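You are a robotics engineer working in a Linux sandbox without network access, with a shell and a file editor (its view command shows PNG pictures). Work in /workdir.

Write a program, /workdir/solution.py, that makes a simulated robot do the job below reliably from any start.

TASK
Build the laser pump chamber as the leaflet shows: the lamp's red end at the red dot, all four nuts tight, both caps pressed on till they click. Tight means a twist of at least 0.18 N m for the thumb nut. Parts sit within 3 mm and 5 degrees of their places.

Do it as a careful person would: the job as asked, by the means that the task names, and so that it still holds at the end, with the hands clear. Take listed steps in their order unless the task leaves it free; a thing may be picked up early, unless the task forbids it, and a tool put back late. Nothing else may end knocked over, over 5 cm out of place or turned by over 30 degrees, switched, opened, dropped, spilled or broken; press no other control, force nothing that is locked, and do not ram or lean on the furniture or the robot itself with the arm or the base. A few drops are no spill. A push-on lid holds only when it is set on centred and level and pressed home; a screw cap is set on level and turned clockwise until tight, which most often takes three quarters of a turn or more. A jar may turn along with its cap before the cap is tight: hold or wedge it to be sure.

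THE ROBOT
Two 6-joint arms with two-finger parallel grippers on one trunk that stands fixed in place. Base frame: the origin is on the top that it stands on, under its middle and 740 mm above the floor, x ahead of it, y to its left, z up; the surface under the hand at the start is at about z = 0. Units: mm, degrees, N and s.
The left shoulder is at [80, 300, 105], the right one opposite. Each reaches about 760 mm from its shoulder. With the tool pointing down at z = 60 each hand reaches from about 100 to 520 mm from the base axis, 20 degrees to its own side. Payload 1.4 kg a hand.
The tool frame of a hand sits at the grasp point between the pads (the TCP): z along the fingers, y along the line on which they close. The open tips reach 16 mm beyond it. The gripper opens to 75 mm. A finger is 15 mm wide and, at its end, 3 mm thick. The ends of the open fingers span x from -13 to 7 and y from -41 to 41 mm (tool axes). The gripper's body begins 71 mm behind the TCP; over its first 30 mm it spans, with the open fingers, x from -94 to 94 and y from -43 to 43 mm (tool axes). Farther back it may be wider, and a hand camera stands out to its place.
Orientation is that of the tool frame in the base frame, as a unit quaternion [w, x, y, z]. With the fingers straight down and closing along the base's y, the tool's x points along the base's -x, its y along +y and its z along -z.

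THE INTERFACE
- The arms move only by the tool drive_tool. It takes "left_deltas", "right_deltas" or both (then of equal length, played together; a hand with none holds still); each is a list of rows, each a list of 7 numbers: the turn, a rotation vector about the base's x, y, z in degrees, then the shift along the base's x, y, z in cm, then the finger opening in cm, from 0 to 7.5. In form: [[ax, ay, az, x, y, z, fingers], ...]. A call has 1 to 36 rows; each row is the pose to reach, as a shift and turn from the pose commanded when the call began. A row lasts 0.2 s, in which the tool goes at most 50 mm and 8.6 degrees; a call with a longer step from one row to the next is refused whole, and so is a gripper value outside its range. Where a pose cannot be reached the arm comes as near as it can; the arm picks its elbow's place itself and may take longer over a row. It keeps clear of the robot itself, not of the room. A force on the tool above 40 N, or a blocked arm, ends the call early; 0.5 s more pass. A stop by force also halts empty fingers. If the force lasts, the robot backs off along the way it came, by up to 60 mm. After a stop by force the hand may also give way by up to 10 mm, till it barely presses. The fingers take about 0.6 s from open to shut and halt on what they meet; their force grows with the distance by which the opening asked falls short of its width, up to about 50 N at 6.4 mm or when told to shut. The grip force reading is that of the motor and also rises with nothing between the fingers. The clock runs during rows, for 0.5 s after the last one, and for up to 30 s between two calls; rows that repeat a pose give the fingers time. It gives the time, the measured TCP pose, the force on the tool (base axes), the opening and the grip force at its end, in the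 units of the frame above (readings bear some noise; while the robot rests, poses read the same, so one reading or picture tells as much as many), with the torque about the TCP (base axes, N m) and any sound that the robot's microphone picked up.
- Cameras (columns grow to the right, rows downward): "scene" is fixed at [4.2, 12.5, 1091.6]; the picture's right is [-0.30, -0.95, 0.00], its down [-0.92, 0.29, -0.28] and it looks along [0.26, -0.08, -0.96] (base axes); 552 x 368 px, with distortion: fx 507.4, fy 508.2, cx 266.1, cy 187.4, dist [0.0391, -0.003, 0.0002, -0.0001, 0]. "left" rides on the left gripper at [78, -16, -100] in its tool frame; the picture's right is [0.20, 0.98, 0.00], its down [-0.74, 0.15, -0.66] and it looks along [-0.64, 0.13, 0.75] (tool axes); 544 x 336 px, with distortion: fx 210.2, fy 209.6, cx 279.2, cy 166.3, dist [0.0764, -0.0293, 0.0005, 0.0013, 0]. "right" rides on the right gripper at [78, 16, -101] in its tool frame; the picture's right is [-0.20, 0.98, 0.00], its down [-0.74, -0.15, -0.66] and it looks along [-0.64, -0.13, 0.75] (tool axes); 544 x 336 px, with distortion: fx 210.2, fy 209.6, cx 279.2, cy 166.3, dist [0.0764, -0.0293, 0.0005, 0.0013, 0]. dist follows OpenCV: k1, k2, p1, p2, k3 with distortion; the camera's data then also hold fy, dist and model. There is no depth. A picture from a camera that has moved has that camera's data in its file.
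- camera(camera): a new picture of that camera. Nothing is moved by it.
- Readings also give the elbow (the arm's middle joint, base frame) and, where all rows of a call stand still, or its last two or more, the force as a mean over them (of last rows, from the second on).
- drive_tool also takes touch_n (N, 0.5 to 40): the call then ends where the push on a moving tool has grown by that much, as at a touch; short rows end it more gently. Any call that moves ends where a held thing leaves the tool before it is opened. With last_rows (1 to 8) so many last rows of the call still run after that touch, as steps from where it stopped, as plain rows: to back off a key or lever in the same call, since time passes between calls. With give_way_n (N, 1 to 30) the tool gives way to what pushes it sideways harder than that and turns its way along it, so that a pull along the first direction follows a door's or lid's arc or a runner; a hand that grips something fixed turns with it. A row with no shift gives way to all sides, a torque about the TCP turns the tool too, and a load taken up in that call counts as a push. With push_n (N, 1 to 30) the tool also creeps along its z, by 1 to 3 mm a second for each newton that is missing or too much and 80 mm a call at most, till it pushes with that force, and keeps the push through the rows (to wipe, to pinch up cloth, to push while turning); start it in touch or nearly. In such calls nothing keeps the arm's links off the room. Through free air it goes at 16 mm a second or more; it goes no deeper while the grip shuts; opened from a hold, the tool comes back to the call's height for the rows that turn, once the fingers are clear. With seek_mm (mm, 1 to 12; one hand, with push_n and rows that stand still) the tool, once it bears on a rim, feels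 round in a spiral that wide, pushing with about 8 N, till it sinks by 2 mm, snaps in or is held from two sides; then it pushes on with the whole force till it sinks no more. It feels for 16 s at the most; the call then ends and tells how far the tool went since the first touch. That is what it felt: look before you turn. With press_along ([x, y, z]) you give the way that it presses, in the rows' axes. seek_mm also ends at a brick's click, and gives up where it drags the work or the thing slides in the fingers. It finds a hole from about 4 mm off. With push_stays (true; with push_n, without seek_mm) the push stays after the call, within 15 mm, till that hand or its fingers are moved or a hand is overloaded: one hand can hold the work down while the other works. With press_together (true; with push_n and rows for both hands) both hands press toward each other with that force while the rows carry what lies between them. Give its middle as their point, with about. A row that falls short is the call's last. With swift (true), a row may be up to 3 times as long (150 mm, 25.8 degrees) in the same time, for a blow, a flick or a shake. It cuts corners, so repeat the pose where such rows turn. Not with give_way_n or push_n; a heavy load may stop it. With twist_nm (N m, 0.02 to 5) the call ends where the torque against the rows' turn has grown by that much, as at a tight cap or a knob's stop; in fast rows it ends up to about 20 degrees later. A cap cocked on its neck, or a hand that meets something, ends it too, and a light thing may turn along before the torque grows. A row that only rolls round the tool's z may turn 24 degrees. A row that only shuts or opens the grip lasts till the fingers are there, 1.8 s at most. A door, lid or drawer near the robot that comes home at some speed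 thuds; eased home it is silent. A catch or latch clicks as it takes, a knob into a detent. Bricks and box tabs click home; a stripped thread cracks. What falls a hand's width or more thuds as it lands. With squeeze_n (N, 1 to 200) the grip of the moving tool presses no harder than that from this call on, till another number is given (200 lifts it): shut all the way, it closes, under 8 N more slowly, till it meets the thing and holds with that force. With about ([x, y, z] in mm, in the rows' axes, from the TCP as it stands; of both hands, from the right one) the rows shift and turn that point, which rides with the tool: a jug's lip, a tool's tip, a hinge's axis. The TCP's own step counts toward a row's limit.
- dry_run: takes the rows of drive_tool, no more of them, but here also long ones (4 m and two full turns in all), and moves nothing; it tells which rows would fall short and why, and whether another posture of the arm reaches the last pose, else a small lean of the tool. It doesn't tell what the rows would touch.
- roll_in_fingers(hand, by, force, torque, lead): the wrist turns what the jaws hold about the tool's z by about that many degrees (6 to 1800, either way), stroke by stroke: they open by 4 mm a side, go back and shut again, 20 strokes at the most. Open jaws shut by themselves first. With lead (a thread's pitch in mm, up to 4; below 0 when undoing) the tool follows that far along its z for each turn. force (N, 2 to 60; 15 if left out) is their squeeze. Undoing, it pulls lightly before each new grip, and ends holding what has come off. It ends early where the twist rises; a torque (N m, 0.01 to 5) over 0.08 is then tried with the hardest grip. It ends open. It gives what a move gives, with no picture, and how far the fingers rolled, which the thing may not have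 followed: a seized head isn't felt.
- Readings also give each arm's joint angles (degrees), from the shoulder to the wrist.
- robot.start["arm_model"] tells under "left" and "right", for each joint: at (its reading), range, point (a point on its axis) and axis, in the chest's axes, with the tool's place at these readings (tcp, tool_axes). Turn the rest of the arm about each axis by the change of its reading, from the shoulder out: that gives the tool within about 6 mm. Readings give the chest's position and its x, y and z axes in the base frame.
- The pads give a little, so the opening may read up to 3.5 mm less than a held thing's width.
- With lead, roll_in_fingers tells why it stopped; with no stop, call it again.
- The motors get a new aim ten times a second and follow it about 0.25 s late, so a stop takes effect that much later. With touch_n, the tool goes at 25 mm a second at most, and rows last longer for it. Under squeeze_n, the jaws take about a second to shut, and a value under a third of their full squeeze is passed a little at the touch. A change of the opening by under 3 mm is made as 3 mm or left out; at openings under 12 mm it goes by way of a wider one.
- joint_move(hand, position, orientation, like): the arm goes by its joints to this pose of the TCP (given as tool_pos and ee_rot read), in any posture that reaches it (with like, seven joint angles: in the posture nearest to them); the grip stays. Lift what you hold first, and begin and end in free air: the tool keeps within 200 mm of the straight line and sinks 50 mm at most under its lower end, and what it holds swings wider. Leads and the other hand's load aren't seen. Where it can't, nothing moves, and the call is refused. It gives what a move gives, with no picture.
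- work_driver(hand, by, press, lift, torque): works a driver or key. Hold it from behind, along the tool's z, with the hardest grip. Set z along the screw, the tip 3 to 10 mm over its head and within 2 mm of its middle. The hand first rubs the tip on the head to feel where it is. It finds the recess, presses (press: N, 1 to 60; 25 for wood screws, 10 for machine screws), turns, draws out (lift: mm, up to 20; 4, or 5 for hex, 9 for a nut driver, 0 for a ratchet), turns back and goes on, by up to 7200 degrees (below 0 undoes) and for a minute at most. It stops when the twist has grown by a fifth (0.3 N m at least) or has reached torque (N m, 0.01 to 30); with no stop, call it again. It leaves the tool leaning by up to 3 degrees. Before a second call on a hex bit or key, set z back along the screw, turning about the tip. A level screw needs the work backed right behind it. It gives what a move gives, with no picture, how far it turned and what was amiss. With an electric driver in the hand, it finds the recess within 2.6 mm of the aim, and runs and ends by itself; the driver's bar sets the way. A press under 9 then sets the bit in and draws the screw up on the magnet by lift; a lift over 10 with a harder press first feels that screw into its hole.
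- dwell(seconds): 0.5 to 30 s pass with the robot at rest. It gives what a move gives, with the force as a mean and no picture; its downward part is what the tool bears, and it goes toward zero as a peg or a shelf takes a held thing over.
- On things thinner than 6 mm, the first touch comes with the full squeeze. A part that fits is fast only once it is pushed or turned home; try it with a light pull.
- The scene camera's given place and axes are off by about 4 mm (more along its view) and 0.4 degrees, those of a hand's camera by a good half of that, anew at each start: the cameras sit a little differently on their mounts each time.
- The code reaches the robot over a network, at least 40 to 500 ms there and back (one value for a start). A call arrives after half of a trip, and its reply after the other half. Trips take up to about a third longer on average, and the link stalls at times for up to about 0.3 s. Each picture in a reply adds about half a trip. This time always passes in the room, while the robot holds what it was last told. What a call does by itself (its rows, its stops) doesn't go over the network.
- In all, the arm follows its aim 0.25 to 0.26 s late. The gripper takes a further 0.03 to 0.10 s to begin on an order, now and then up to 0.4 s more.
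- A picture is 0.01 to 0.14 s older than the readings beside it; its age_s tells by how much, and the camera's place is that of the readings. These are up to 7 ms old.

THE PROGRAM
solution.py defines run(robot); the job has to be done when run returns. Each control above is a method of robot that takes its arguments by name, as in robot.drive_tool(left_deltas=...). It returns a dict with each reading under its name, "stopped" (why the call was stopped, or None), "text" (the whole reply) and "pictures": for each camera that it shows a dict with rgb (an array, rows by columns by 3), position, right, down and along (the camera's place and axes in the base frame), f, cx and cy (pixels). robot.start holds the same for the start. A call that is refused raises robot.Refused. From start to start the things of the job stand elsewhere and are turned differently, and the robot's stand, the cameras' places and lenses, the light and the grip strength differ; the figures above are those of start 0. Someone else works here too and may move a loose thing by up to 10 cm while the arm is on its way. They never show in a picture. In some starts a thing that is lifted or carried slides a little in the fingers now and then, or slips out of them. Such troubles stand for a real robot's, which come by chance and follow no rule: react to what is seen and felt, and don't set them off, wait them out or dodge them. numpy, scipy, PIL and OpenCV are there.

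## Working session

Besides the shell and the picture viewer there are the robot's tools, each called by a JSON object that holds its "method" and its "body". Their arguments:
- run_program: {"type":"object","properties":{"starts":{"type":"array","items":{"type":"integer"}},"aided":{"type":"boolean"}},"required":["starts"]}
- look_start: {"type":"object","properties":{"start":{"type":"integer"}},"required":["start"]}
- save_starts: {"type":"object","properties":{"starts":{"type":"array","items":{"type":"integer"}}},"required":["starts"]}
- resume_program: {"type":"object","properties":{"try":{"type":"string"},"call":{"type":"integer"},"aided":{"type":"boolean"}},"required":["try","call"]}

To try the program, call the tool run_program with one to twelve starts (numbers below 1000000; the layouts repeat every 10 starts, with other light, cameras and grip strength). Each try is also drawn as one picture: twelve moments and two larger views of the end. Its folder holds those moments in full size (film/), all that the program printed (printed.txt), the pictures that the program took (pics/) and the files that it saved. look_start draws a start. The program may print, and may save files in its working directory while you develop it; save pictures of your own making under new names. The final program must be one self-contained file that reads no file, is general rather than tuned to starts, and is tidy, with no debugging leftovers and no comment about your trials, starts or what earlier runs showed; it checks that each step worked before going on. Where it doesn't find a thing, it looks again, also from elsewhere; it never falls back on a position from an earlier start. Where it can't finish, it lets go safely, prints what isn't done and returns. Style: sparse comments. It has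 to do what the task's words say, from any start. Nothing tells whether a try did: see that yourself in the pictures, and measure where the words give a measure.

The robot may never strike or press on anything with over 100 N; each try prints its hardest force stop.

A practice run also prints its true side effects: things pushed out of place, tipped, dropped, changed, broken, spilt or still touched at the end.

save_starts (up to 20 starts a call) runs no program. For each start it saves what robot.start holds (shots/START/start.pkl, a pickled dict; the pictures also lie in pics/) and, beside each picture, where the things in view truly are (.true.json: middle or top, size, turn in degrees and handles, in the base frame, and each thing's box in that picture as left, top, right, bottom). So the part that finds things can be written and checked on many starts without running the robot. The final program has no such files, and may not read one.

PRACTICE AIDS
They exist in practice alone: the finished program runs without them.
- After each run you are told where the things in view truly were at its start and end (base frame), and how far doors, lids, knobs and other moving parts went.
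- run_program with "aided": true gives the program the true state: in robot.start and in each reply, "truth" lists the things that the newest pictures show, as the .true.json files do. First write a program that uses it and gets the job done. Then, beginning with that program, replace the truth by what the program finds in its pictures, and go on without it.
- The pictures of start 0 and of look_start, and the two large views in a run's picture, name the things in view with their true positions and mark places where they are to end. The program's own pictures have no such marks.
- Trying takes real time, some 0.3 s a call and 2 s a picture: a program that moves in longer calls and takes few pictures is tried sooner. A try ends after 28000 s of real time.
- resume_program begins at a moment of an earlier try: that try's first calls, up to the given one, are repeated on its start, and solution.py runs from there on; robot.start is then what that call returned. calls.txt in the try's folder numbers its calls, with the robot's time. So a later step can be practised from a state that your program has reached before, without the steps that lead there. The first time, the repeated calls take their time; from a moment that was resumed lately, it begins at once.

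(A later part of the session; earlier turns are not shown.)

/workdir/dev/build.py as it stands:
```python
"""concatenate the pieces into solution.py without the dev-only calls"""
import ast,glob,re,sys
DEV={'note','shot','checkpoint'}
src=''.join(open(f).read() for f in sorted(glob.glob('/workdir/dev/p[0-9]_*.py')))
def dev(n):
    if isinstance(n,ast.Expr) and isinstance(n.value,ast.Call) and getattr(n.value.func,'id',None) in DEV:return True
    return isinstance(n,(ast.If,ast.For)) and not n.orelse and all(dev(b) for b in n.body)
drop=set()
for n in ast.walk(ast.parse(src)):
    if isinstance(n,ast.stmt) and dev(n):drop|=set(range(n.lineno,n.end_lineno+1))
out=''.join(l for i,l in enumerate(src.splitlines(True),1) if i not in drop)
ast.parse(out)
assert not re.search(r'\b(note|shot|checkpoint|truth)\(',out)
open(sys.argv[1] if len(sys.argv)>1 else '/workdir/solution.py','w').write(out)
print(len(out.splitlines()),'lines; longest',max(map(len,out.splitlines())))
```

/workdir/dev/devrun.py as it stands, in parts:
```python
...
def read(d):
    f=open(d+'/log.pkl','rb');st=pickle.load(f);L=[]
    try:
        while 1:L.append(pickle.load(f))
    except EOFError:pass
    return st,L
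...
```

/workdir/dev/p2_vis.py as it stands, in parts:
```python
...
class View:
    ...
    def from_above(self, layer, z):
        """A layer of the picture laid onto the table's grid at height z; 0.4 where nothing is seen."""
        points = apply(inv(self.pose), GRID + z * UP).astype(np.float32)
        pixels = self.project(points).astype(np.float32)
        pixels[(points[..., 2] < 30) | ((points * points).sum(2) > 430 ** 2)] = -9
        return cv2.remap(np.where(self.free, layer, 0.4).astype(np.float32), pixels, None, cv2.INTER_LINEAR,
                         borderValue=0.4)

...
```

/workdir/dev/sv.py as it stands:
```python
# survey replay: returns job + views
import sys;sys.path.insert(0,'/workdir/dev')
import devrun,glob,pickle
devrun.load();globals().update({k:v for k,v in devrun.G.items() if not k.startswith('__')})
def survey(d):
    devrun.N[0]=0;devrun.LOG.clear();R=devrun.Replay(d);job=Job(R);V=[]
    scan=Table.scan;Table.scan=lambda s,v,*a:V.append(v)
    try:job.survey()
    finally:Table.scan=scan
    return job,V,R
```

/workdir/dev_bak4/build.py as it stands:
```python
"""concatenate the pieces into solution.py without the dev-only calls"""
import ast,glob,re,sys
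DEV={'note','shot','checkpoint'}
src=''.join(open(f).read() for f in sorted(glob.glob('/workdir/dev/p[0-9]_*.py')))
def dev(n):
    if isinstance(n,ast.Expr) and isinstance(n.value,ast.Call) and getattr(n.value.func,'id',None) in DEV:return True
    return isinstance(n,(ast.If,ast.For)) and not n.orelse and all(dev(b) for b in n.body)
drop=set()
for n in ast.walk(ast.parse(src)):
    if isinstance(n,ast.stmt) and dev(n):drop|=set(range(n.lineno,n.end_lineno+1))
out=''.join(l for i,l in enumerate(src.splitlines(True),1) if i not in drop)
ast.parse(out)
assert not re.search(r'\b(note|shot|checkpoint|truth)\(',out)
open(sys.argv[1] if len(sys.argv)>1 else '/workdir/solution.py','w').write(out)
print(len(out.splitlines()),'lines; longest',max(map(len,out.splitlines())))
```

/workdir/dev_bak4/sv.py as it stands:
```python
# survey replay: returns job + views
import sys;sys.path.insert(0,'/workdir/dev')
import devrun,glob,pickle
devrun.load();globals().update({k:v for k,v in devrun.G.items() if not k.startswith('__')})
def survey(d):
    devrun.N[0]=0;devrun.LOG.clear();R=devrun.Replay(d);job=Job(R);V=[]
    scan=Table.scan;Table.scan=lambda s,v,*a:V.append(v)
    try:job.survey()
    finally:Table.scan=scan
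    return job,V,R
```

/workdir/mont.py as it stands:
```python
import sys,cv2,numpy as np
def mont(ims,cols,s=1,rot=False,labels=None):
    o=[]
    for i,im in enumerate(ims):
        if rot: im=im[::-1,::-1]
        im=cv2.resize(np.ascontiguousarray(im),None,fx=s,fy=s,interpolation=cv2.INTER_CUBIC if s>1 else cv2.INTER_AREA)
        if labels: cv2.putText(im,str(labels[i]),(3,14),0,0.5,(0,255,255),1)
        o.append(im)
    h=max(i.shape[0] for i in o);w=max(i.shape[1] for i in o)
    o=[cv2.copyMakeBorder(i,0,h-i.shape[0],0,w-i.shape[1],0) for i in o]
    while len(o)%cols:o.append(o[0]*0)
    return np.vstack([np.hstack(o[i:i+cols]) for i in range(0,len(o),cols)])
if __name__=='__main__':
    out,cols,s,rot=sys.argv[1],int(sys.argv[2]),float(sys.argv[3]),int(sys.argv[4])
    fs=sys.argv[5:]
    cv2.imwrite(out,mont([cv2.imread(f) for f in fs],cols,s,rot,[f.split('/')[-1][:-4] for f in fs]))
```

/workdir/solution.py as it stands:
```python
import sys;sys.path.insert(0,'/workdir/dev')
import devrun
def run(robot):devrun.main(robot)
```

```bash
cd /workdir; grep -v "stroke" runs/020_start20/notes.txt | cut -c1-190 | sed -n '1,400p' | grep -v "down\|  rub\|CHECK" | head -150
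```

```text
#19 mount 0.96 [-0.6 -0.3 -0.4 -0.1 0.0 0.0]
#38 mount 0.95 [1.0 2.9 0.8 -0.2 -0.0 0.1]
#38 world [336.6 1.8 20.2] 536.00 [('saddle', [204.0, -162.0, 0.0], 5), ('orange cap', [449.0, 136.0, -0.0], 0), ('thumb nut', [488.0, -24.0, 0.0], 0), ('thumb nut', [455.0, 44.0, -0.0], 0),
#39 plan saddle 2.37 right 0.05 [0.0 0.0 23.0] 5.65 -0.82
#41 refit saddle 0.96 1.00 0.83 [0.9 1.7 0.3 -0.1 -0.1 -0.2] Terr[1.3 2.0 0.2]y-84t0
#44 refit saddle 0.87 1.00 0.37 [-0.1 -0.3 -0.0 0.1 -0.1 -0.1] Terr[1.2 1.7 0.2]y-84t0
#46 gripped [1.6 -0.2 -0.4 -0.1 -0.1 -0.1] [0.3 1.0 1.9 0.4 -0.1 -0.2] 17.60
#48 hold saddle 0.86 [-0.1 0.1 -0.0 -0.3 -0.2 0.2] 17.60 Terr[0.6 1.8 0.7]y-84t0
#51 hold saddle 0.89 [-0.0 0.0 0.1 -0.2 -0.0 -0.0] 17.60 Terr[2.7 2.3 0.3]y-90t1
#57   home [0.5 -1.4 1.7 -0.4 0.2 -0.1]
#58 hold saddle 0.85 [-0.2 -0.1 -0.1 0.2 -0.6 -0.1] 17.60 Terr[2.8 2.8 -0.7]y-90t0
#58   seated [-0.0 -0.9 1.0 -0.2 0.8 -0.1]
#62 refit saddle 0.93 0.97 0.87 [0.4 0.3 -0.8 -0.0 -0.4 -0.1] Terr[2.6 2.5 -0.0]y-90t0
#62 PLACED right saddle True 0.93 True [0.4 0.3 -0.8 -0.0 -0.4 -0.1] T[333.0 -54.0 32.0]y-90t0
#64 plan saddle 5.31 left 0.17 [0.0 0.0 23.0] -174.65 -0.82
#67 refit saddle 0.82 1.00 0.39 [-0.2 -0.7 1.2 -0.1 -0.0 -0.2] Terr[2.2 3.0 1.6]y-84t0
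#70 refit saddle 0.83 0.96 0.19 [-1.4 -0.4 -0.2 -0.0 0.1 0.0] Terr[0.7 2.6 1.4]y-84t0
#73 gripped [1.3 -1.8 5.4 -0.4 -0.1 0.4] [-0.9 0.5 -2.6 0.2 -0.1 -0.0] 17.40
#75 hold saddle 0.89 [1.0 -0.0 -0.5 0.7 -0.1 0.1] 17.40 Terr[1.7 2.7 1.9]y-84t2
#79 hold saddle 0.86 [0.0 -0.1 0.1 0.6 -0.2 0.0] 17.40 Terr[4.3 1.6 -1.3]y91t2
#86   home [0.1 -0.1 1.2 -0.1 0.2 0.1]
#87 hold saddle 0.77 [-0.2 0.1 0.2 0.1 -0.5 -0.2] 17.60 Terr[4.4 1.9 -1.2]y90t1
#87   seated [-0.3 -0.3 1.0 -0.1 0.7 -0.0]
#91 refit saddle 0.89 0.95 0.57 [-0.4 -0.2 0.1 0.1 -0.0 -0.3] Terr[3.6 1.5 0.6]y90t0
#91 PLACED left saddle True 0.89 True [-0.4 -0.2 0.1 0.1 -0.0 -0.3] T[333.0 54.0 32.0]y90t0
#92 plan flat reflector 3.65 left 0.08 [0.0 16.0 19.5] -14.83 -90.82
#94 refit flat reflector 0.11 1.00 0.15 [3.5 3.6 0.3 0.0 -0.0 -2.8] Terr[63.0 25.8 0.8]y-11t0
#94 PRINT Trouble with the flat reflector: the flat reflector is not where it was.
#95 plan flat reflector 3.86 left 0.09 [0.0 16.0 19.5] -12.05 -90.82
#97 refit flat reflector 0.66 1.00 1.00 [-0.8 0.1 2.3 -0.0 -0.5 0.5] Terr[5.7 0.8 0.7]y-11t0
#100 refit flat reflector 0.68 1.00 1.00 [-0.1 1.7 -1.3 0.1 -0.0 0.2] Terr[5.6 2.5 -0.6]y-11t0
#102 gripped [-0.2 0.2 -2.5 0.1 0.6 -0.0] [0.1 0.1 1.4 -0.0 -0.0 -0.0] 53.80
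#104 hold flat reflector 0.67 [-0.9 0.7 0.5 0.2 -0.8 0.3] 53.80 Terr[6.9 3.2 0.0]y-11t1
#107 hold flat reflector 0.62 [0.5 -0.7 -0.5 -0.1 0.5 -0.2] 53.80 Terr[4.1 1.5 -0.5]y-90t1
#112   home [0.3 0.9 -0.2 0.1 0.1 0.1]
#113 hold flat reflector 0.57 [-0.7 0.7 0.4 0.3 -0.3 0.3] 53.80 Terr[4.7 0.7 -1.9]y-90t1
#113   seated [-0.6 1.3 -0.1 0.4 -0.2 0.4]
#117 refit flat reflector 0.63 1.00 0.91 [0.1 0.4 0.1 0.1 -0.2 0.4] Terr[3.6 1.3 -0.1]y-90t0
#117 PLACED flat reflector True 0.63 True [0.1 0.4 0.1 0.1 -0.2 0.4] T[333.0 1.0 27.0]y-90t0
#118 plan laser rod 2.97 left 0.24 [-0.0 0.0 11.0] 68.12 -90.82
#121 refit laser rod 0.75 0.80 0.86 [-0.8 -2.6 2.0 0.2 -0.1 0.0] Terr[6.7 3.4 0.4]y-111t6
#124 refit laser rod 0.72 0.81 0.74 [-0.2 -0.6 -0.2 0.1 -0.0 -0.1] Terr[6.5 2.8 0.2]y-111t6
#126 gripped [0.8 -0.7 -0.9 -0.1 -0.0 -0.2] [-0.1 -0.1 0.6 -0.0 -0.1 0.1] 9.30
#128 hold laser rod 0.63 [-0.4 -0.0 -0.0 0.0 0.3 0.1] 9.30 Terr[6.5 3.1 0.3]y-111t5
#131 hold laser rod 0.80 [0.1 -0.1 0.2 0.0 -1.1 -0.1] 9.30 Terr[3.9 2.3 -0.4]y90t6
#135   home [0.5 0.4 1.5 0.1 0.1 0.0]
#136 hold laser rod 0.79 [-0.4 0.1 -0.1 -0.0 -0.1 0.2] 9.30 Terr[3.5 1.9 -1.0]y90t6
#136   seated [0.3 0.7 1.1 0.1 -0.1 0.3]
#140 refit laser rod 0.75 0.69 0.92 [0.4 -1.0 0.4 -0.4 0.0 -0.3] Terr[3.9 1.8 -0.2]y90t9
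#140 PLACED laser rod True 0.75 True [0.4 -1.0 0.4 -0.4 0.0 -0.3] T[346.0 -1.0 44.0]y90t9
#141 plan lamp 3.25 left 0.00 [-0.0 0.0 11.0] -112.13 -90.82
#143 refit lamp 0.66 1.00 0.79 [-0.5 1.1 -0.3 0.2 -0.1 -0.1] Terr[7.5 3.4 -0.1]y-111t6
#146 refit lamp 0.60 0.77 0.58 [-0.5 -0.4 -0.3 0.0 -0.0 -0.0] Terr[7.1 3.1 -0.4]y-111t6
#148 gripped [-0.6 0.7 -0.4 -0.1 -0.1 0.2] [0.1 -0.3 1.4 -0.1 0.0 0.1] 9.10
#150 hold lamp 0.69 [-0.4 0.0 0.1 -0.0 0.1 0.0] 9.10 Terr[6.9 3.4 0.0]y-111t6
#153 hold lamp 0.64 [0.1 -0.0 -0.0 -0.0 0.3 0.1] 9.10 Terr[3.9 1.4 -0.9]y-90t6
#156   home [1.0 -0.3 2.1 0.2 0.3 0.0]
#157 hold lamp 0.73 [0.5 0.1 -0.4 -0.0 0.4 -0.0] 9.10 Terr[3.2 2.2 -0.8]y-90t6
#157   seated [0.2 -1.1 1.3 -0.1 -0.0 -0.1]
#161 refit lamp 0.68 0.41 0.69 [0.3 1.6 -0.9 0.1 -0.0 -0.1] Terr[3.8 2.6 -0.7]y-90t9
#161 PLACED lamp True 0.68 True [0.3 1.6 -0.9 0.1 0.0 -0.1] T[320.0 1.0 44.0]y-90t9
#162 plan arched reflector 2.33 left 0.36 [0.0 -0.0 30.0] -6.63 -90.82
#164 refit arched reflector 0.72 1.00 0.99 [-0.4 1.4 -1.5 -0.1 -0.1 -0.3] Terr[8.5 2.6 0.3]y-6t0
#167 refit arched reflector 0.71 1.00 0.99 [-0.2 0.2 -0.8 0.1 -0.1 -0.1] Terr[8.3 2.8 -0.4]y-6t0
#170 gripped [0.7 -0.5 -1.4 -0.1 0.5 -0.3] [-0.7 -0.6 -0.0 0.1 -0.3 0.1] 53.80
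#172 hold arched reflector 0.71 [-0.9 0.0 -0.7 -0.2 -0.3 -0.2] 53.80 Terr[7.9 2.4 1.9]y-6t1
#173 EVENT None stopped in row 11 (left hand): the held thing left the tool; the commanded pose is now the False
#173 PRINT Trouble with the arched reflector: the arched reflector slipped out of the fingers.
#175 search left [430.0 220.0 130.0] 1
#176 plan arched reflector 2.95 left 0.12 [0.0 -0.0 30.0] -58.40 -90.82
#178 refit arched reflector 0.72 1.00 0.99 [-0.3 -2.1 0.2 0.0 -0.1 -0.2] Terr[6.7 0.3 -0.1]y-58t0
#181 refit arched reflector 0.70 0.99 0.99 [1.0 -0.0 0.7 -0.0 -0.1 0.1] Terr[7.7 0.3 0.5]y-58t0
#184 gripped [0.0 0.9 -0.8 -0.2 0.1 0.2] [0.1 -1.3 1.2 0.0 -0.3 -0.1] 53.80
#186 hold arched reflector 0.71 [0.2 0.0 0.3 -0.1 -0.1 0.2] 53.80 Terr[6.6 1.3 1.7]y-58t1
#189 hold arched reflector 0.73 [-0.1 0.0 0.2 0.0 0.2 0.0] 53.80 Terr[3.5 2.0 -0.5]y-90t1
#195   home [0.4 0.9 -0.1 0.2 0.3 0.1]
#196 hold arched reflector 0.73 [0.1 -0.0 -0.2 0.1 -0.0 -0.1] 53.80 Terr[3.8 1.8 -0.9]y-90t0
#196   seated [0.0 0.3 -0.6 0.3 0.2 -0.0]
#200 refit arched reflector 0.81 1.00 0.99 [0.5 0.6 0.5 0.0 0.1 0.0] Terr[4.0 1.4 0.1]y-90t0
#200 PLACED arched reflector True 0.81 True [0.5 0.6 0.5 0.0 0.1 0.0] T[333.0 1.0 46.0]y-90t0
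#202 plan clamp 4.89 right 0.02 [39.0 0.0 20.0] 10.90 -0.82
#204 refit clamp 0.64 0.84 0.51 [0.3 0.2 -0.5 0.0 0.0 -0.2] Terr[0.4 1.0 -1.0]y-78t0
#207 refit clamp 0.60 0.86 0.76 [0.2 0.5 0.5 0.0 -0.1 0.0] Terr[0.5 1.5 -0.5]y-78t0
#209 gripped [0.7 -0.3 -0.1 0.0 -0.3 -0.0] [-0.1 0.1 1.1 0.0 -0.1 -0.0] 17.10
#211 hold clamp 0.51 [0.2 -0.1 -0.5 0.1 0.5 -0.1] 17.10 Terr[-0.1 1.1 0.2]y-78t0
#214 hold clamp 0.72 [0.0 0.0 -0.1 0.0 0.1 0.1] 17.10 Terr[2.7 1.3 -0.8]y-90t1
#220   home [0.5 -0.4 1.8 -0.0 0.1 -0.0]
#221 hold clamp 0.80 [-0.2 -0.2 0.3 -0.2 -0.5 -0.0] 17.10 Terr[3.6 1.7 -1.3]y-90t0
#221   seated [0.3 -0.0 1.7 -0.3 0.5 -0.1]
#225 refit clamp 0.77 0.80 0.23 [-0.6 0.2 -0.5 -0.0 -0.2 0.2] Terr[3.0 1.8 -0.8]y-90t0
#225 PLACED right clamp True 0.77 True [-0.6 0.2 -0.5 -0.0 -0.2 0.2] T[332.0 -54.0 53.0]y-90t0
#228 plan clamp 8.22 right 15.88 [43.4 0.0 20.9] 2.23 179.18
#230 refit clamp 0.58 0.91 0.77 [-2.0 -0.9 1.6 0.0 -0.0 -0.1] Terr[-1.2 0.6 1.1]y-87t0
#233 refit clamp 0.58 0.86 0.62 [-0.5 1.4 -0.3 -0.0 0.0 0.2] Terr[-1.7 2.1 0.7]y-87t0
#236 gripped [0.7 0.5 -3.0 0.1 0.2 -0.2] [-0.4 -0.9 1.0 -0.1 -0.1 -0.1] 17.10
#238   wide [-0.6 -0.1 -0.1 0.0 -0.0 -0.1] 0.49 [2.2 0.2 -3.7 0.1 2.3 -0.1] 0.52
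#238 hold clamp 0.49 [-0.6 -0.1 -0.1 0.0 -0.0 -0.1] 17.10 Terr[-0.6 2.1 0.6]y-86t0
#242 hold clamp 0.68 [0.3 -0.2 -0.5 0.0 0.3 -0.3] 17.10 Terr[4.6 0.9 -0.0]y91t1
#249   home [0.4 -1.3 1.6 -0.3 0.3 -0.0]
#250 hold clamp 0.81 [-0.3 -0.2 0.7 -0.2 -0.7 -0.1] 17.10 Terr[3.8 2.5 -1.1]y90t0
#250   seated [0.1 -1.3 1.8 -0.2 -0.5 0.1]
#254 refit clamp 0.78 0.94 0.07 [1.6 -0.3 3.4 0.3 -0.1 -0.2] Terr[5.0 1.4 4.5]y90t0
#254 PLACED left clamp True 0.78 True [1.6 -0.3 3.4 0.3 -0.1 -0.2] T[334.0 54.0 53.0]y90t0
#255 plan cover 3.01 right 5.04 [1.4 0.0 27.4] -2.03 -0.82
#258 refit cover 0.83 0.93 0.76 [-0.4 -0.3 -1.5 -0.2 0.0 -0.3] Terr[-0.2 -0.6 -2.0]y-91t0
#261 refit cover 0.75 0.80 0.71 [0.2 -0.2 0.3 -0.0 -0.1 -0.0] Terr[0.0 -0.8 -1.6]y-91t0
#262 gripped [-0.5 0.6 -1.1 -0.0 0.1 0.1] [0.0 0.0 -0.3 -0.1 -0.1 0.3] 43.70
#264 hold cover 0.83 [-0.2 0.0 -0.0 0.0 0.0 -0.3] 43.70 Terr[0.4 0.0 -1.0]y-92t1
#267 hold cover 0.81 [-0.1 -0.0 0.0 -0.0 -0.4 0.0] 43.70 Terr[4.1 1.6 0.1]y-90t0
#271   home [1.2 -0.1 1.7 -0.1 0.1 -0.0]
#272 hold cover 0.81 [0.0 -0.0 -0.0 -0.1 0.0 0.0] 43.70 Terr[3.4 2.5 -0.4]y-90t0
#272   seated [0.6 0.3 0.8 -0.2 0.1 0.1]
#276 refit cover 0.85 0.94 0.73 [-0.0 -0.7 -0.3 -0.1 -0.1 -0.2] Terr[3.3 2.3 -0.9]y-90t0
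#276 PLACED cover True 0.85 True [-0.0 -0.7 -0.3 -0.1 -0.1 -0.2] T[333.0 -1.0 75.0]y-90t0
#277 plan thumb nut 3.43 right 5.01 [-1.3 -0.4 19.4] 15.00 89.18
#279 refit thumb nut 0.80 1.00 0.97 [-0.5 0.4 0.8 -0.0 -0.1 -0.0] Terr[1.6 0.3 0.0]y-78t0
#282 refit thumb nut 0.78 1.00 0.97 [-1.3 0.7 -0.6 0.0 -0.0 0.0] Terr[0.3 1.0 -0.5]y-78t0
#285 gripped [-1.2 0.6 -3.5 -0.3 0.3 -0.0] [0.7 0.0 1.7 0.1 0.0 0.1] 24.80
#287 hold thumb nut 0.88 [-0.9 -0.0 -0.3 -0.0 -0.1 0.0] 24.80 Terr[1.1 1.9 0.6]y-78t1
#290 hold thumb nut 0.90 [-0.0 0.0 0.1 -0.0 0.1 0.0] 24.80 Terr[3.2 1.5 0.5]y-3t1
#293   home [0.2 -0.9 -3.8 -0.5 0.1 -0.2]
#293   window 26 3
#296   pulled 1.59
#339 EVENT None stopped in row 4 (right hand): the torque grew by the amount asked; the commanded pose is  False
#353   torque 0.06 [0.0 0.2 -0.2 0.3 0.0 -0.2 0.5 -0.5 -0.1 -0.1 0.3]
#361 EVENT None stopped in row 20 (right hand): the torque grew by the amount asked; the commanded pose is False
#375   torque 0.06 [0.0 0.6 1.2 1.6 1.1 0.9 1.1 1.7 2.5 2.9 3.3]
#380 refit thumb nut 0.82 1.00 0.93 [0.3 -0.3 0.9 -0.0 -0.4 -0.0] Terr[2.9 0.7 1.1]y-18t0
#380 PLACED far right thumb nut True 0.82 True [0.3 -0.3 0.9 -0.0 -0.4 0.0] T[369.0 -54.0 77.0]y-18t0
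#382 plan thumb nut 3.73 left 0.02 [-0.0 0.0 19.0] 15.00 -0.82
#384 base 0.70 [1.2 1.7 -4.6 0.5 0.5 0.2]
#384 refit thumb nut 0.73 1.00 0.95 [2.0 -2.0 1.4 -0.0 -0.1 -0.0] Terr[5.9 -2.3 0.9]y-65t0
#387 refit thumb nut 0.66 1.00 0.95 [0.7 -1.1 1.7 0.0 -0.1 -0.0] Terr[6.6 -3.4 2.7]y-65t0
#390 gripped [1.4 -0.2 0.1 -0.2 -0.4 0.0] [-2.6 0.9 -2.1 0.2 0.7 0.1] 24.30
#392 hold thumb nut 0.85 [0.2 0.1 -0.0 -0.1 0.1 0.0] 24.30 Terr[6.0 -2.5 4.1]y-62t1
#395 hold thumb nut 0.88 [0.0 -0.1 -0.1 -0.0 -0.1 0.0] 24.30 Terr[4.6 3.1 -0.5]y-78t1
#398   home [-0.4 -0.2 -4.6 0.1 0.4 0.1]
#398   window 26 3
#401   pulled 2.75
#405 EVENT None stopped in row 21 (left hand): the torque grew by the amount asked; the commanded pose is  False
#419   torque 0.04 [0.0 0.0 0.2 0.3 0.1 0.2 0.2 0.0 0.3 0.2 0.0]
#430 EVENT None stopped in row 20 (left hand): the torque grew by the amount asked; the commanded pose is  False
#443   torque 0.04 [0.0 -0.1 0.0 0.1 0.0 0.5 -0.1 -0.1 -0.1 0.0 -0.1]
#475 EVENT None stopped in row 27 (left hand): the held thing left the tool; the commanded pose is now the False
#487   torque 0.04 [0.0 1.0 1.5 1.3 2.4 3.4 3.2 4.4 3.9]
#492 refit thumb nut 0.79 1.00 0.90 [-0.2 0.5 0.8 -0.0 -0.2 -0.0] Terr[3.8 2.3 1.4]y-100t0
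#492 PLACED near left thumb nut True 0.79 True [-0.2 0.5 0.8 -0.0 -0.2 0.0] T[297.0 54.0 77.0]y-100t0
#493 plan thumb nut 7.57 left 20.01 [-1.4 5.3 19.9] -75.00 14.18
#494 arrived [-1.1 1.8 -7.1 0.6 0.4 0.2] [1.9 -1.5 0.3]
#495 base 0.76 [4.1 -0.0 1.5 -0.2 -0.2 -0.0]
```

View /workdir/runs/020_start20/film.png

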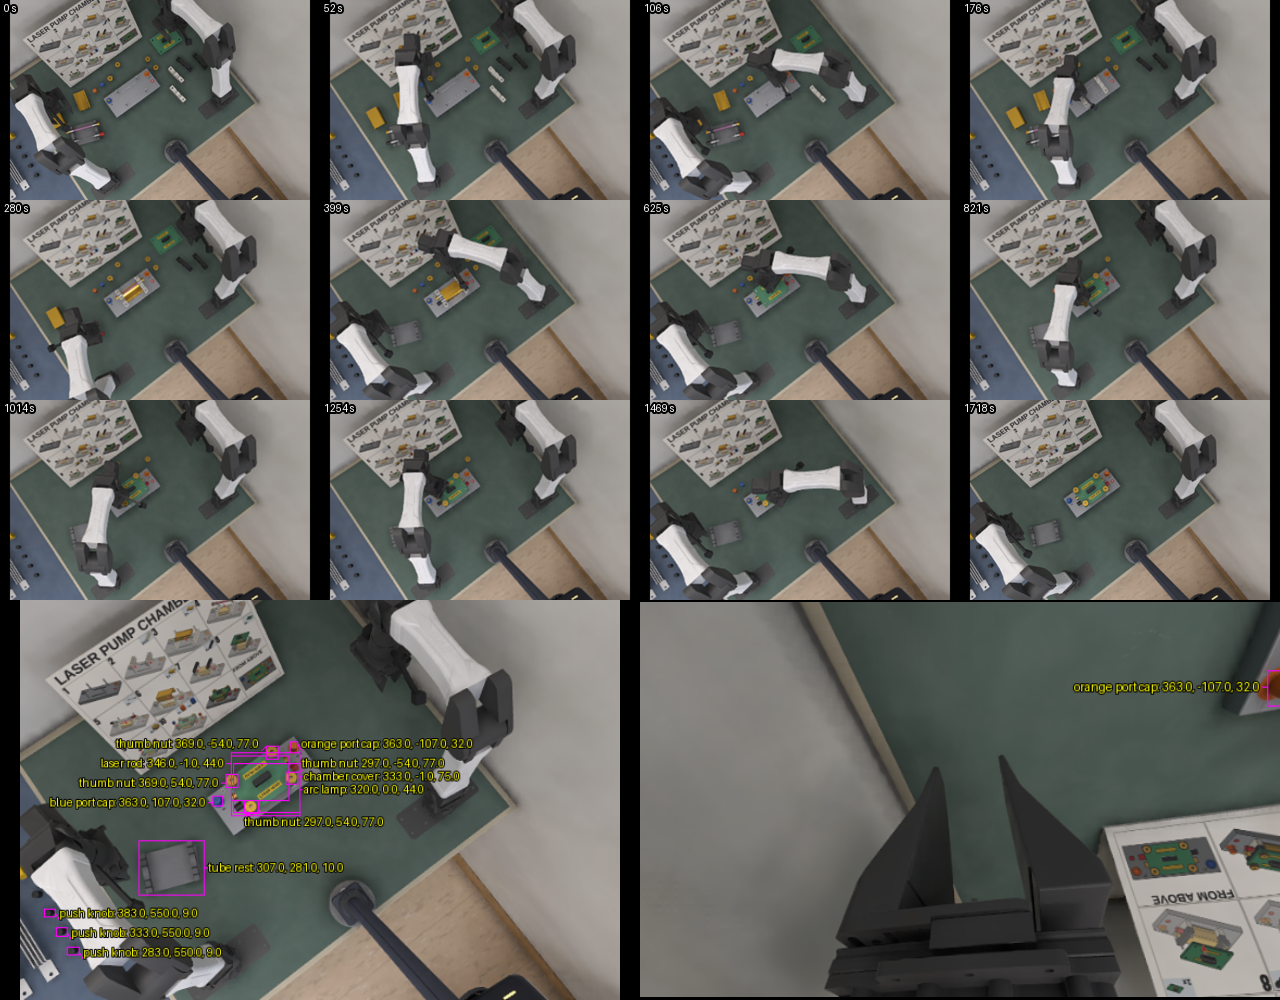

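```bash
cd /workdir && for r in 20 23; do echo == $r; grep -E "torque|press|on top|EVENT|AGAIN|PRINT|pulled|window|wide|arrived|PLACED.*(nut|cap)|cpu" runs/020_start$r/notes.txt | cut -c1-150 | sed -e 's/EVENT None stopped in//' | awk -F'[# ]' -v r=$r '(r==20 && $2>490)||r==23'; done; grep stroke runs/020_start20/notes.txt | head -24; grep world runs/020_start21/notes.txt | cut -c1-60
```

```text
== 20
#492 PLACED near left thumb nut True 0.79 True [-0.2 0.5 0.8 -0.0 -0.2 0.0] T[297.0 54.0 77.0]y-100t0
#494 arrived [-1.1 1.8 -7.1 0.6 0.4 0.2] [1.9 -1.5 0.3]
#509   window 26 3
#512   pulled 3.00
#563  row 15 (left hand): the held thing left the tool; the commanded pose is now the False
#573   torque 0.01 [0.0 1.7 1.7 1.4 1.0 3.0 3.7 4.0]
#578 PLACED far left thumb nut True 0.81 True [-0.1 0.6 0.1 -0.0 0.3 -0.0] T[369.0 54.0 77.0]y-25t0
#596   window 26 1
#599   pulled 1.34
#662   torque 0.03 [0.0 1.4 2.0 2.6 3.1 3.3 3.5 3.6]
#667 PLACED near right thumb nut True 0.79 True [0.0 0.0 1.1 -0.4 0.3 0.0] T[297.0 -54.0 77.0]y-68t0
#691   on top [-0.3 0.2 -2.7 0.1 0.2 0.1]
#692   press 6 [-0.4 -0.3 0.4 -0.1 0.2 -0.1] [-0.9 0.8 4.4]
#693   press 12 [-0.4 -0.9 1.1 -0.4 0.1 -0.0] [1.1 -0.7 11.2]
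#694   press 18 [-0.6 -1.3 2.2 -0.6 0.1 -0.2] [1.5 -1.2 14.9]
#695 EVENT snap None False
#695   press 24 [-0.8 -1.4 4.0 -0.7 -0.0 -0.1] [-0.5 -0.6 19.4]
#698 PLACED blue cap True 0.61 True [-0.2 0.4 0.8 -0.0 0.4 0.0] T[363.0 107.0 32.0]y-69t0
#711 arrived [-1.9 1.6 -5.5 0.3 0.5 0.2] [2.7 -4.5 1.3]
#723   on top [-0.0 0.3 -2.5 0.1 0.0 0.1]
#724   press 6 [2.1 -1.0 0.8 -0.2 -0.6 0.0] [-3.1 3.5 3.3]
#725   press 12 [3.1 -1.3 2.3 -0.3 -0.9 0.2] [-0.5 -0.5 10.4]
#726   press 18 [4.2 -1.7 4.0 -0.4 -1.3 0.2] [1.7 -3.1 16.6]
#727 EVENT snap None False
#727   press 24 [5.2 -2.1 7.2 -0.8 -1.8 0.3] [0.3 0.1 19.3]
#730 PLACED orange cap True 0.69 True [0.1 0.2 1.0 -0.5 -0.2 -0.0] T[363.0 -107.0 32.0]y-87t0
#732 PRINT Not done: []
#732 cpu 38.33
== 23
#190   wide [0.4 0.5 0.2 0.2 0.0 0.7] 0.41 [0.6 0.5 0.0 0.2 -0.3 0.6] 0.40
#225   AGAIN Terr[1.3 -0.3 -4.1]y-90t2
#240   AGAIN Terr[2.3 -0.3 -2.1]y-90t1
#253   AGAIN Terr[3.7 -0.4 -2.0]y-90t1
#281 arrived [-3.6 1.2 -4.7 0.5 0.7 0.1] [0.0 -0.2 -2.5]
#310   window 26 3
#313   pulled 1.60
#365  row 21 (right hand): the torque grew by the amount asked; the commanded pose is False
#379   torque 0.06 [0.0 1.5 1.8 2.2 2.0 3.6 2.5 2.6 1.8 1.7 0.6]
#382  row 4 (right hand): the torque grew by the amount asked; the commanded pose is  False
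#391   torque 0.06 [0.0 1.1 2.0 2.7 3.9 3.8]
#396 PLACED far right thumb nut True 0.74 True [0.6 0.2 -0.1 -0.1 0.2 0.0] T[369.0 -54.0 77.0]y-30t0
#413   window 26 3
#416   pulled 2.76
#460  row 24 (left hand): the torque grew by the amount asked; the commanded pose is  False
#473   torque 0.04 [0.0 0.6 1.3 1.3 1.7 2.4 2.2 2.7 3.1 3.3 3.7]
#478 PLACED near left thumb nut True 0.81 True [-0.1 0.6 0.6 0.1 0.1 -0.0] T[297.0 54.0 77.0]y-137t0
#481 PRINT Trouble with the far left thumb nut: the thumb nut is not where it was.
#482 arrived [-3.2 0.9 -4.9 0.0 0.8 0.3] [1.8 -0.2 0.1]
#499   window 22 3
#502   pulled 2.09
#527  row 23 (right hand): the torque grew by the amount asked; the commanded pose is False
#540   torque 0.04 [0.0 -0.0 -0.6 -0.2 0.1 -0.0 -0.2 0.1 0.4 -0.0 0.3]
#575  row 14 (right hand): the held thing left the tool; the commanded pose is now th False
#587   torque 0.04 [0.0 0.8 0.0 1.4 1.9 2.1 3.0 3.5 4.4]
#592 PLACED far left thumb nut True 0.68 True [0.4 0.4 -0.3 -0.3 0.2 0.0] T[369.0 54.0 77.0]y-57t0
#620   window 26 2
#623   pulled 1.59
#651  row 21 (left hand): the torque grew by the amount asked; the commanded pose is  False
#664   torque 0.04 [0.0 -0.2 -0.3 0.2 0.2 0.1 0.0 0.2 -0.2 0.2 0.0]
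#685  row 27 (left hand): the torque grew by the amount asked; the commanded pose is  False
#694   torque 0.04 [0.0 1.9 2.4 3.7 3.1 3.4 3.9]
#699 PLACED near right thumb nut True 0.81 True [0.1 0.2 0.4 -0.1 0.1 0.0] T[297.0 -54.0 77.0]y-55t0
#724   on top [0.3 0.2 -2.7 0.1 0.1 -0.0]
#725   press 6 [-0.6 -1.6 2.7 -0.5 0.3 -0.1] [-0.3 -0.4 6.3]
#726   press 12 [-0.6 -1.7 3.7 -0.7 0.1 -0.1] [0.8 -0.4 10.3]
#727 EVENT snap None False
#727   press 18 [-0.7 -1.7 5.3 -0.7 0.1 -0.1] [0.2 1.1 14.1]
#730 PLACED blue cap True 0.64 True [-0.1 0.4 1.0 -0.2 0.7 -0.0] T[363.0 107.0 32.0]y-73t0
#757   on top [0.1 -0.1 -1.0 -0.1 -0.1 -0.1]
#758   press 6 [1.8 -1.5 1.0 -0.3 -0.4 0.0] [0.7 -0.6 5.3]
#759   press 12 [2.3 -1.8 2.5 -0.6 -0.6 0.2] [0.4 0.1 9.8]
#760 EVENT snap None False
#760   press 18 [3.2 -1.9 4.7 -0.6 -1.0 0.3] [0.7 -1.7 16.0]
#763 PLACED orange cap True 0.73 True [0.1 0.2 0.9 -0.1 -0.0 0.0] T[363.0 -107.0 32.0]y-67t0
#765 PRINT Not done: []
#765 cpu 39.17
#302   stroke 192.50 0.04 24.60 [0.0 -0.9 -0.3 0.5 -0.1 -0.7]
#306   stroke 385.00 0.09 24.60 [0.3 -0.9 0.7 -0.0 0.1 -0.3]
#310   stroke 577.50 0.03 25.00 [-0.1 -1.3 -0.4 -0.2 -0.1 -0.2]
#314   stroke 770.00 0.06 25.10 [-0.2 -0.1 -0.1 -0.2 0.1 -0.0]
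#319   stroke 962.50 0.07 25.00 [-0.1 -0.0 1.0 0.6 0.3 -0.6]
#323   stroke 1155.00 0.06 24.60 [0.0 -0.4 1.1 -0.2 -0.2 -0.1]
#327   stroke 1347.50 0.03 24.60 [-0.1 -0.7 -0.1 -0.1 -0.1 -0.1]
#331   stroke 1540.00 0.02 24.60 [0.1 0.2 -0.1 -0.3 0.0 -0.1]
#335   stroke 1732.50 -0.03 25.00 [-0.9 0.0 -1.2 -0.2 -0.1 -0.3]
#339   stroke 1737.50 -0.05 25.10 [-2.8 7.7 -1.5 0.0 0.1 176.1]
#356   stroke 1930.00 0.05 25.00 [0.1 -1.3 1.9 0.5 -0.5 -0.7]
#361   stroke 2070.00 -0.11 24.60 [2.5 2.3 0.1 0.6 0.4 -54.9]
#405   stroke 140.00 -0.03 24.50 [-1.7 0.0 1.1 -0.3 0.7 -53.9]
#422   stroke 332.50 0.03 25.00 [-1.1 -0.6 0.0 -0.3 -0.3 -1.1]
#426   stroke 525.00 0.04 24.50 [-1.4 -0.8 -0.1 -0.0 0.2 -0.5]
#430   stroke 657.50 -0.03 24.60 [-1.9 -1.3 -1.1 -0.2 1.0 -58.0]
#446   stroke 850.00 0.05 24.80 [-1.5 -0.1 0.8 -0.5 -0.1 -1.1]
#450   stroke 1042.50 0.03 25.00 [-1.7 -0.4 -0.6 -0.0 0.4 -0.1]
#455   stroke 1235.00 0.05 25.00 [-0.9 -0.9 -0.1 -0.4 -0.4 -0.6]
#459   stroke 1427.50 0.02 24.30 [-1.3 -0.7 -0.7 -0.2 0.0 -0.3]
#463   stroke 1620.00 0.00 24.30 [-1.0 -0.6 -0.8 -0.2 0.4 -0.2]
#467   stroke 1812.50 0.01 24.50 [-0.9 -0.8 1.1 -0.3 0.1 0.2]
#471   stroke 2005.00 0.02 24.80 [-1.4 -0.6 0.1 -0.3 0.4 -0.4]
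#475   stroke 2197.50 -0.02 0.00 [15.2 0.9 1.9 -0.0 -3.6 0.5]
#38 world [332.9 -49.7 20.2] 521.75 [('blue cap', [456.0, 52
```

View /workdir/runs/020_start21/film.png

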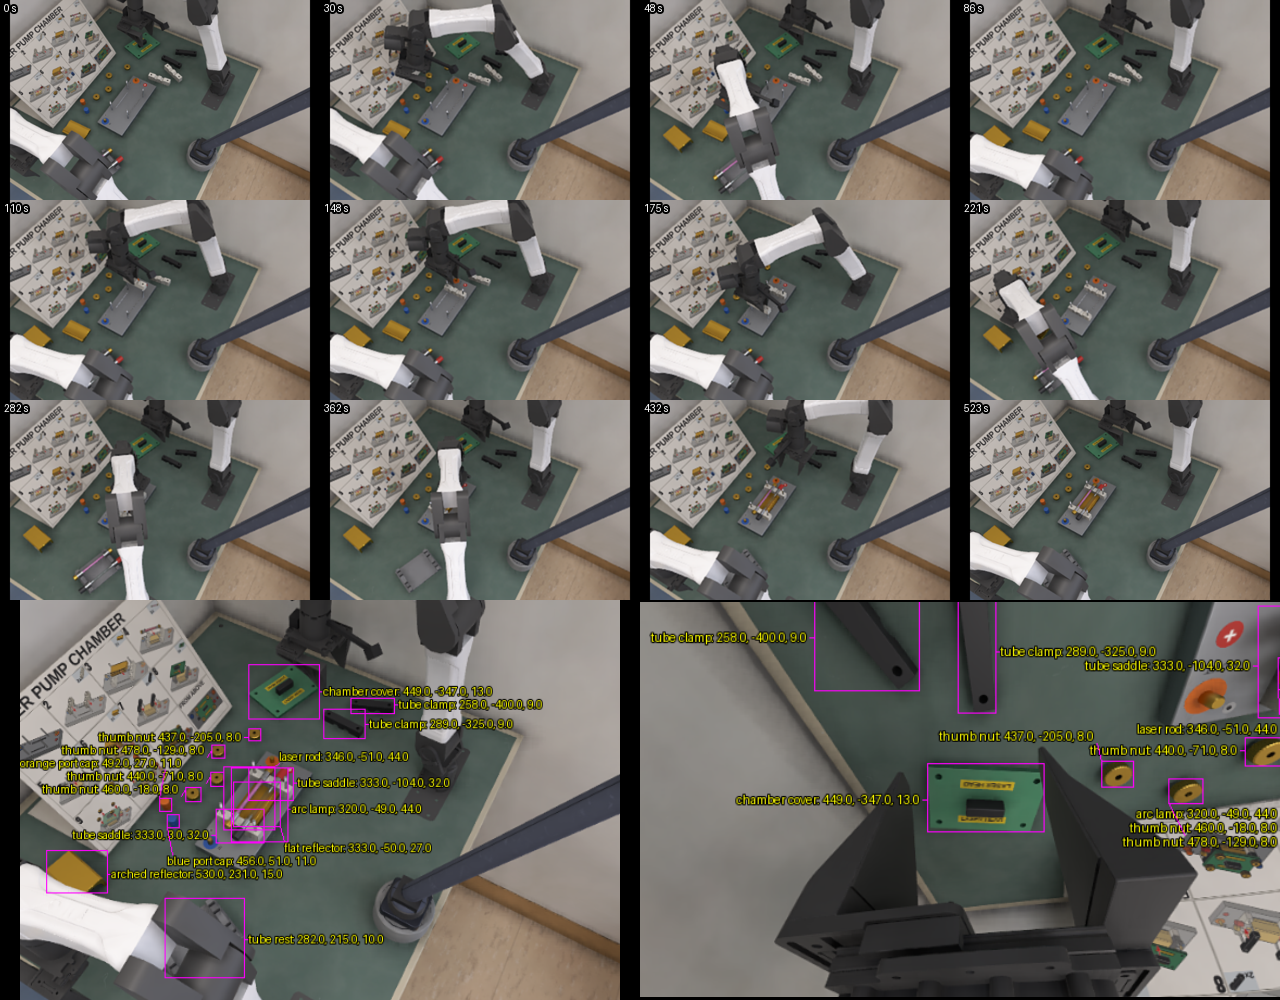

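```bash
cd /workdir && awk -F'[# ]' '$2>=180 && $2<=268' runs/020_start23/notes.txt | cut -c1-150; cat > /tmp/t2.py <<'EOF'
exec(open('/workdir/dev/sv.py').read())
from mont import mont
ims=[]
for d in sys.argv[1:]:
    job,V,R=survey(d)
    acc=0;n=0
    for v in V:
        w=v.from_above(v.colours['grey']|v.colours['white'],0);seen=np.abs(w-.4)>1e-3
        acc=acc+w*seen;n=n+seen
    im=(255*acc/np.maximum(n,1)).astype(np.uint8);im=cv2.cvtColor(im,cv2.COLOR_GRAY2BGR);im[n==0]=(80,0,0)
    for y in range(-500,460,100):im[:,int((y+500)/3)]=(0,0,255) if y==0 else (0,120,0)
    im[int((job.table.leaflet-110)/3)]=(0,255,255)
    ims.append(im[::-1,::-1])
cv2.imwrite('/workdir/v/a.png',mont(ims,2,2))
EOF
export OMP_NUM_THREADS=1; python3 /tmp/t2.py runs/020_start20 runs/020_start21 runs/020_start23 runs/019_start18 runs/019_start2
```

```text
#180 plan clamp 4.28 right 0.12 [39.0 -0.0 20.0] 6.18 -0.20
#182 refit clamp 0.48 0.80 0.98 [-0.4 3.8 -0.1 -0.0 0.0 0.3] Terr[-0.0 0.5 -2.2]y-84t0
#185 refit clamp 0.41 0.83 0.99 [1.0 -1.0 0.1 0.0 0.0 -0.3] Terr[0.9 -0.5 -2.1]y-84t0
#188 gripped [-0.7 -0.3 -0.7 -0.0 0.1 -0.2] [-0.0 0.8 0.6 -0.0 -0.2 0.3] 17.00
#190   wide [0.4 0.5 0.2 0.2 0.0 0.7] 0.41 [0.6 0.5 0.0 0.2 -0.3 0.6] 0.40
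#190 hold clamp 0.41 [0.4 0.5 0.2 0.2 0.0 0.7] 17.00 Terr[-0.4 1.0 -2.7]y-84t0
#193 hold clamp 0.60 [0.2 -0.3 -0.6 -0.0 1.1 -0.2] 17.00 Terr[-0.4 -1.0 -1.2]y-90t0
#195   down 35.20 [-0.6 -0.1 -30.9 -0.1 -0.1 0.0]
#196   down 22.60 [-0.8 -0.2 -17.9 -0.1 -0.0 0.0]
#198   home [0.1 -0.8 0.8 -0.3 0.5 -0.2]
#199 hold clamp 0.67 [-0.1 -0.2 0.3 -0.2 -0.4 -0.1] 17.00 Terr[-0.5 -0.6 -1.5]y-90t2
#199   seated [-0.4 -0.3 0.8 -0.4 0.8 -0.2]
#203 refit clamp 0.63 0.76 0.14 [-0.4 -0.1 1.0 -0.1 0.1 0.0] Terr[-1.5 -0.4 0.8]y-90t0
#203 PLACED right clamp True 0.63 True [-0.4 -0.1 1.0 -0.1 0.1 0.0] T[333.0 -54.0 53.0]y-90t0
#203 CHECKPOINT
#204 plan clamp 7.09 right 20.01 [-44.5 0.0 20.9] -1.34 -0.20
#206 refit clamp 0.60 1.00 0.98 [2.1 1.2 -1.6 -0.0 0.0 -0.2] Terr[0.6 -2.2 -3.4]y-91t0
#209 refit clamp 0.56 1.00 0.97 [0.8 0.9 0.4 -0.0 -0.0 -0.1] Terr[1.3 -1.2 -3.1]y-91t0
#212 gripped [0.2 0.5 -0.7 0.2 0.1 0.2] [-0.0 -0.5 0.2 -0.1 0.1 0.1] 17.00
#214 hold clamp 0.70 [0.0 0.0 0.0 -0.1 -0.3 -0.3] 17.00 Terr[1.4 -1.1 -2.7]y-91t0
#217 hold clamp 0.81 [0.0 0.0 0.3 0.0 0.5 0.2] 17.00 Terr[2.6 -0.8 -0.9]y-90t1
#219   down 35.20 [1.1 -0.4 -32.1 0.1 -0.1 -0.3]
#220   rub 35.20 [-0.3 -0.5 -26.3 -0.1 0.4 0.0]
#221   down 22.60 [-0.6 -0.0 -20.1 -0.1 0.5 0.1]
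#222   rub 22.60 [-0.3 -0.5 -14.3 -0.4 0.5 0.0]
#224   home [-1.2 -0.5 -12.1 -1.3 1.4 -0.1]
#225   AGAIN Terr[1.3 -0.3 -4.1]y-90t2
#229 hold clamp 0.81 [-0.3 -0.1 0.0 -0.0 -0.4 0.2] 17.00 Terr[2.1 -1.1 -1.0]y-91t1
#231   down 35.20 [-0.7 0.7 -33.3 0.2 -0.1 0.1]
#232   rub 35.20 [0.3 -0.5 -31.9 -0.6 0.5 -0.1]
#233   rub 35.20 [-2.2 1.3 -26.9 -0.2 0.7 0.1]
#234   down 22.60 [-2.0 1.1 -20.3 -0.0 0.5 0.2]
#235   rub 22.60 [-1.6 -0.7 -19.7 -0.6 0.7 0.0]
#236   rub 22.60 [-2.3 0.3 -13.8 -0.2 0.7 0.2]
#238   home [-1.5 0.2 2.5 -0.0 0.6 0.1]
#239 hold clamp 0.73 [-0.2 0.0 -0.1 0.1 0.0 0.1] 17.00 Terr[2.3 -0.3 -2.1]y-90t1
#239   seated [-2.3 0.0 1.9 0.1 0.8 0.4]
#240   AGAIN Terr[2.3 -0.3 -2.1]y-90t1
#244 hold clamp 0.78 [0.0 -0.1 0.2 -0.1 -0.1 0.0] 17.00 Terr[2.7 -1.4 -1.8]y-90t1
#246   down 35.20 [1.3 -0.9 -32.2 -0.0 -0.2 0.1]
#247   rub 35.20 [-0.5 -0.9 -26.2 -0.3 0.3 0.0]
#248   down 22.60 [-0.3 -0.9 -20.1 -0.2 0.3 0.0]
#249   rub 22.60 [-0.8 -0.7 -14.3 -0.5 0.4 0.1]
#251   home [-0.5 -1.1 2.8 -0.4 0.3 0.0]
#252 hold clamp 0.77 [-0.4 0.0 -0.2 0.0 -0.0 0.0] 17.00 Terr[3.7 -0.4 -2.0]y-90t1
#252   seated [-2.0 -0.7 2.0 -0.3 0.6 0.3]
#253   AGAIN Terr[3.7 -0.4 -2.0]y-90t1
#257 base 0.66 [3.0 -1.9 0.6 -0.1 -0.2 -0.5]
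#257 hold clamp 0.80 [0.3 -0.0 0.1 0.0 -0.1 0.1] 17.00 Terr[3.5 -1.1 -1.8]y-90t0
#259   down 35.20 [2.0 -1.1 -32.6 0.0 -0.2 -0.1]
#260   rub 35.20 [-0.1 -1.0 -27.1 -0.2 0.4 0.0]
#261   down 22.60 [0.1 -1.2 -20.5 -0.2 0.4 0.0]
#262   rub 22.60 [-0.2 -0.9 -15.5 -0.2 0.4 0.0]
#264   home [0.2 -1.3 1.9 -0.3 0.3 0.0]
#265 hold clamp 0.77 [-0.2 -0.1 -0.1 -0.1 0.1 -0.1] 17.00 Terr[2.9 -1.2 -0.9]y-90t1
#265   seated [-1.1 -0.3 1.2 -0.4 0.2 0.0]
```

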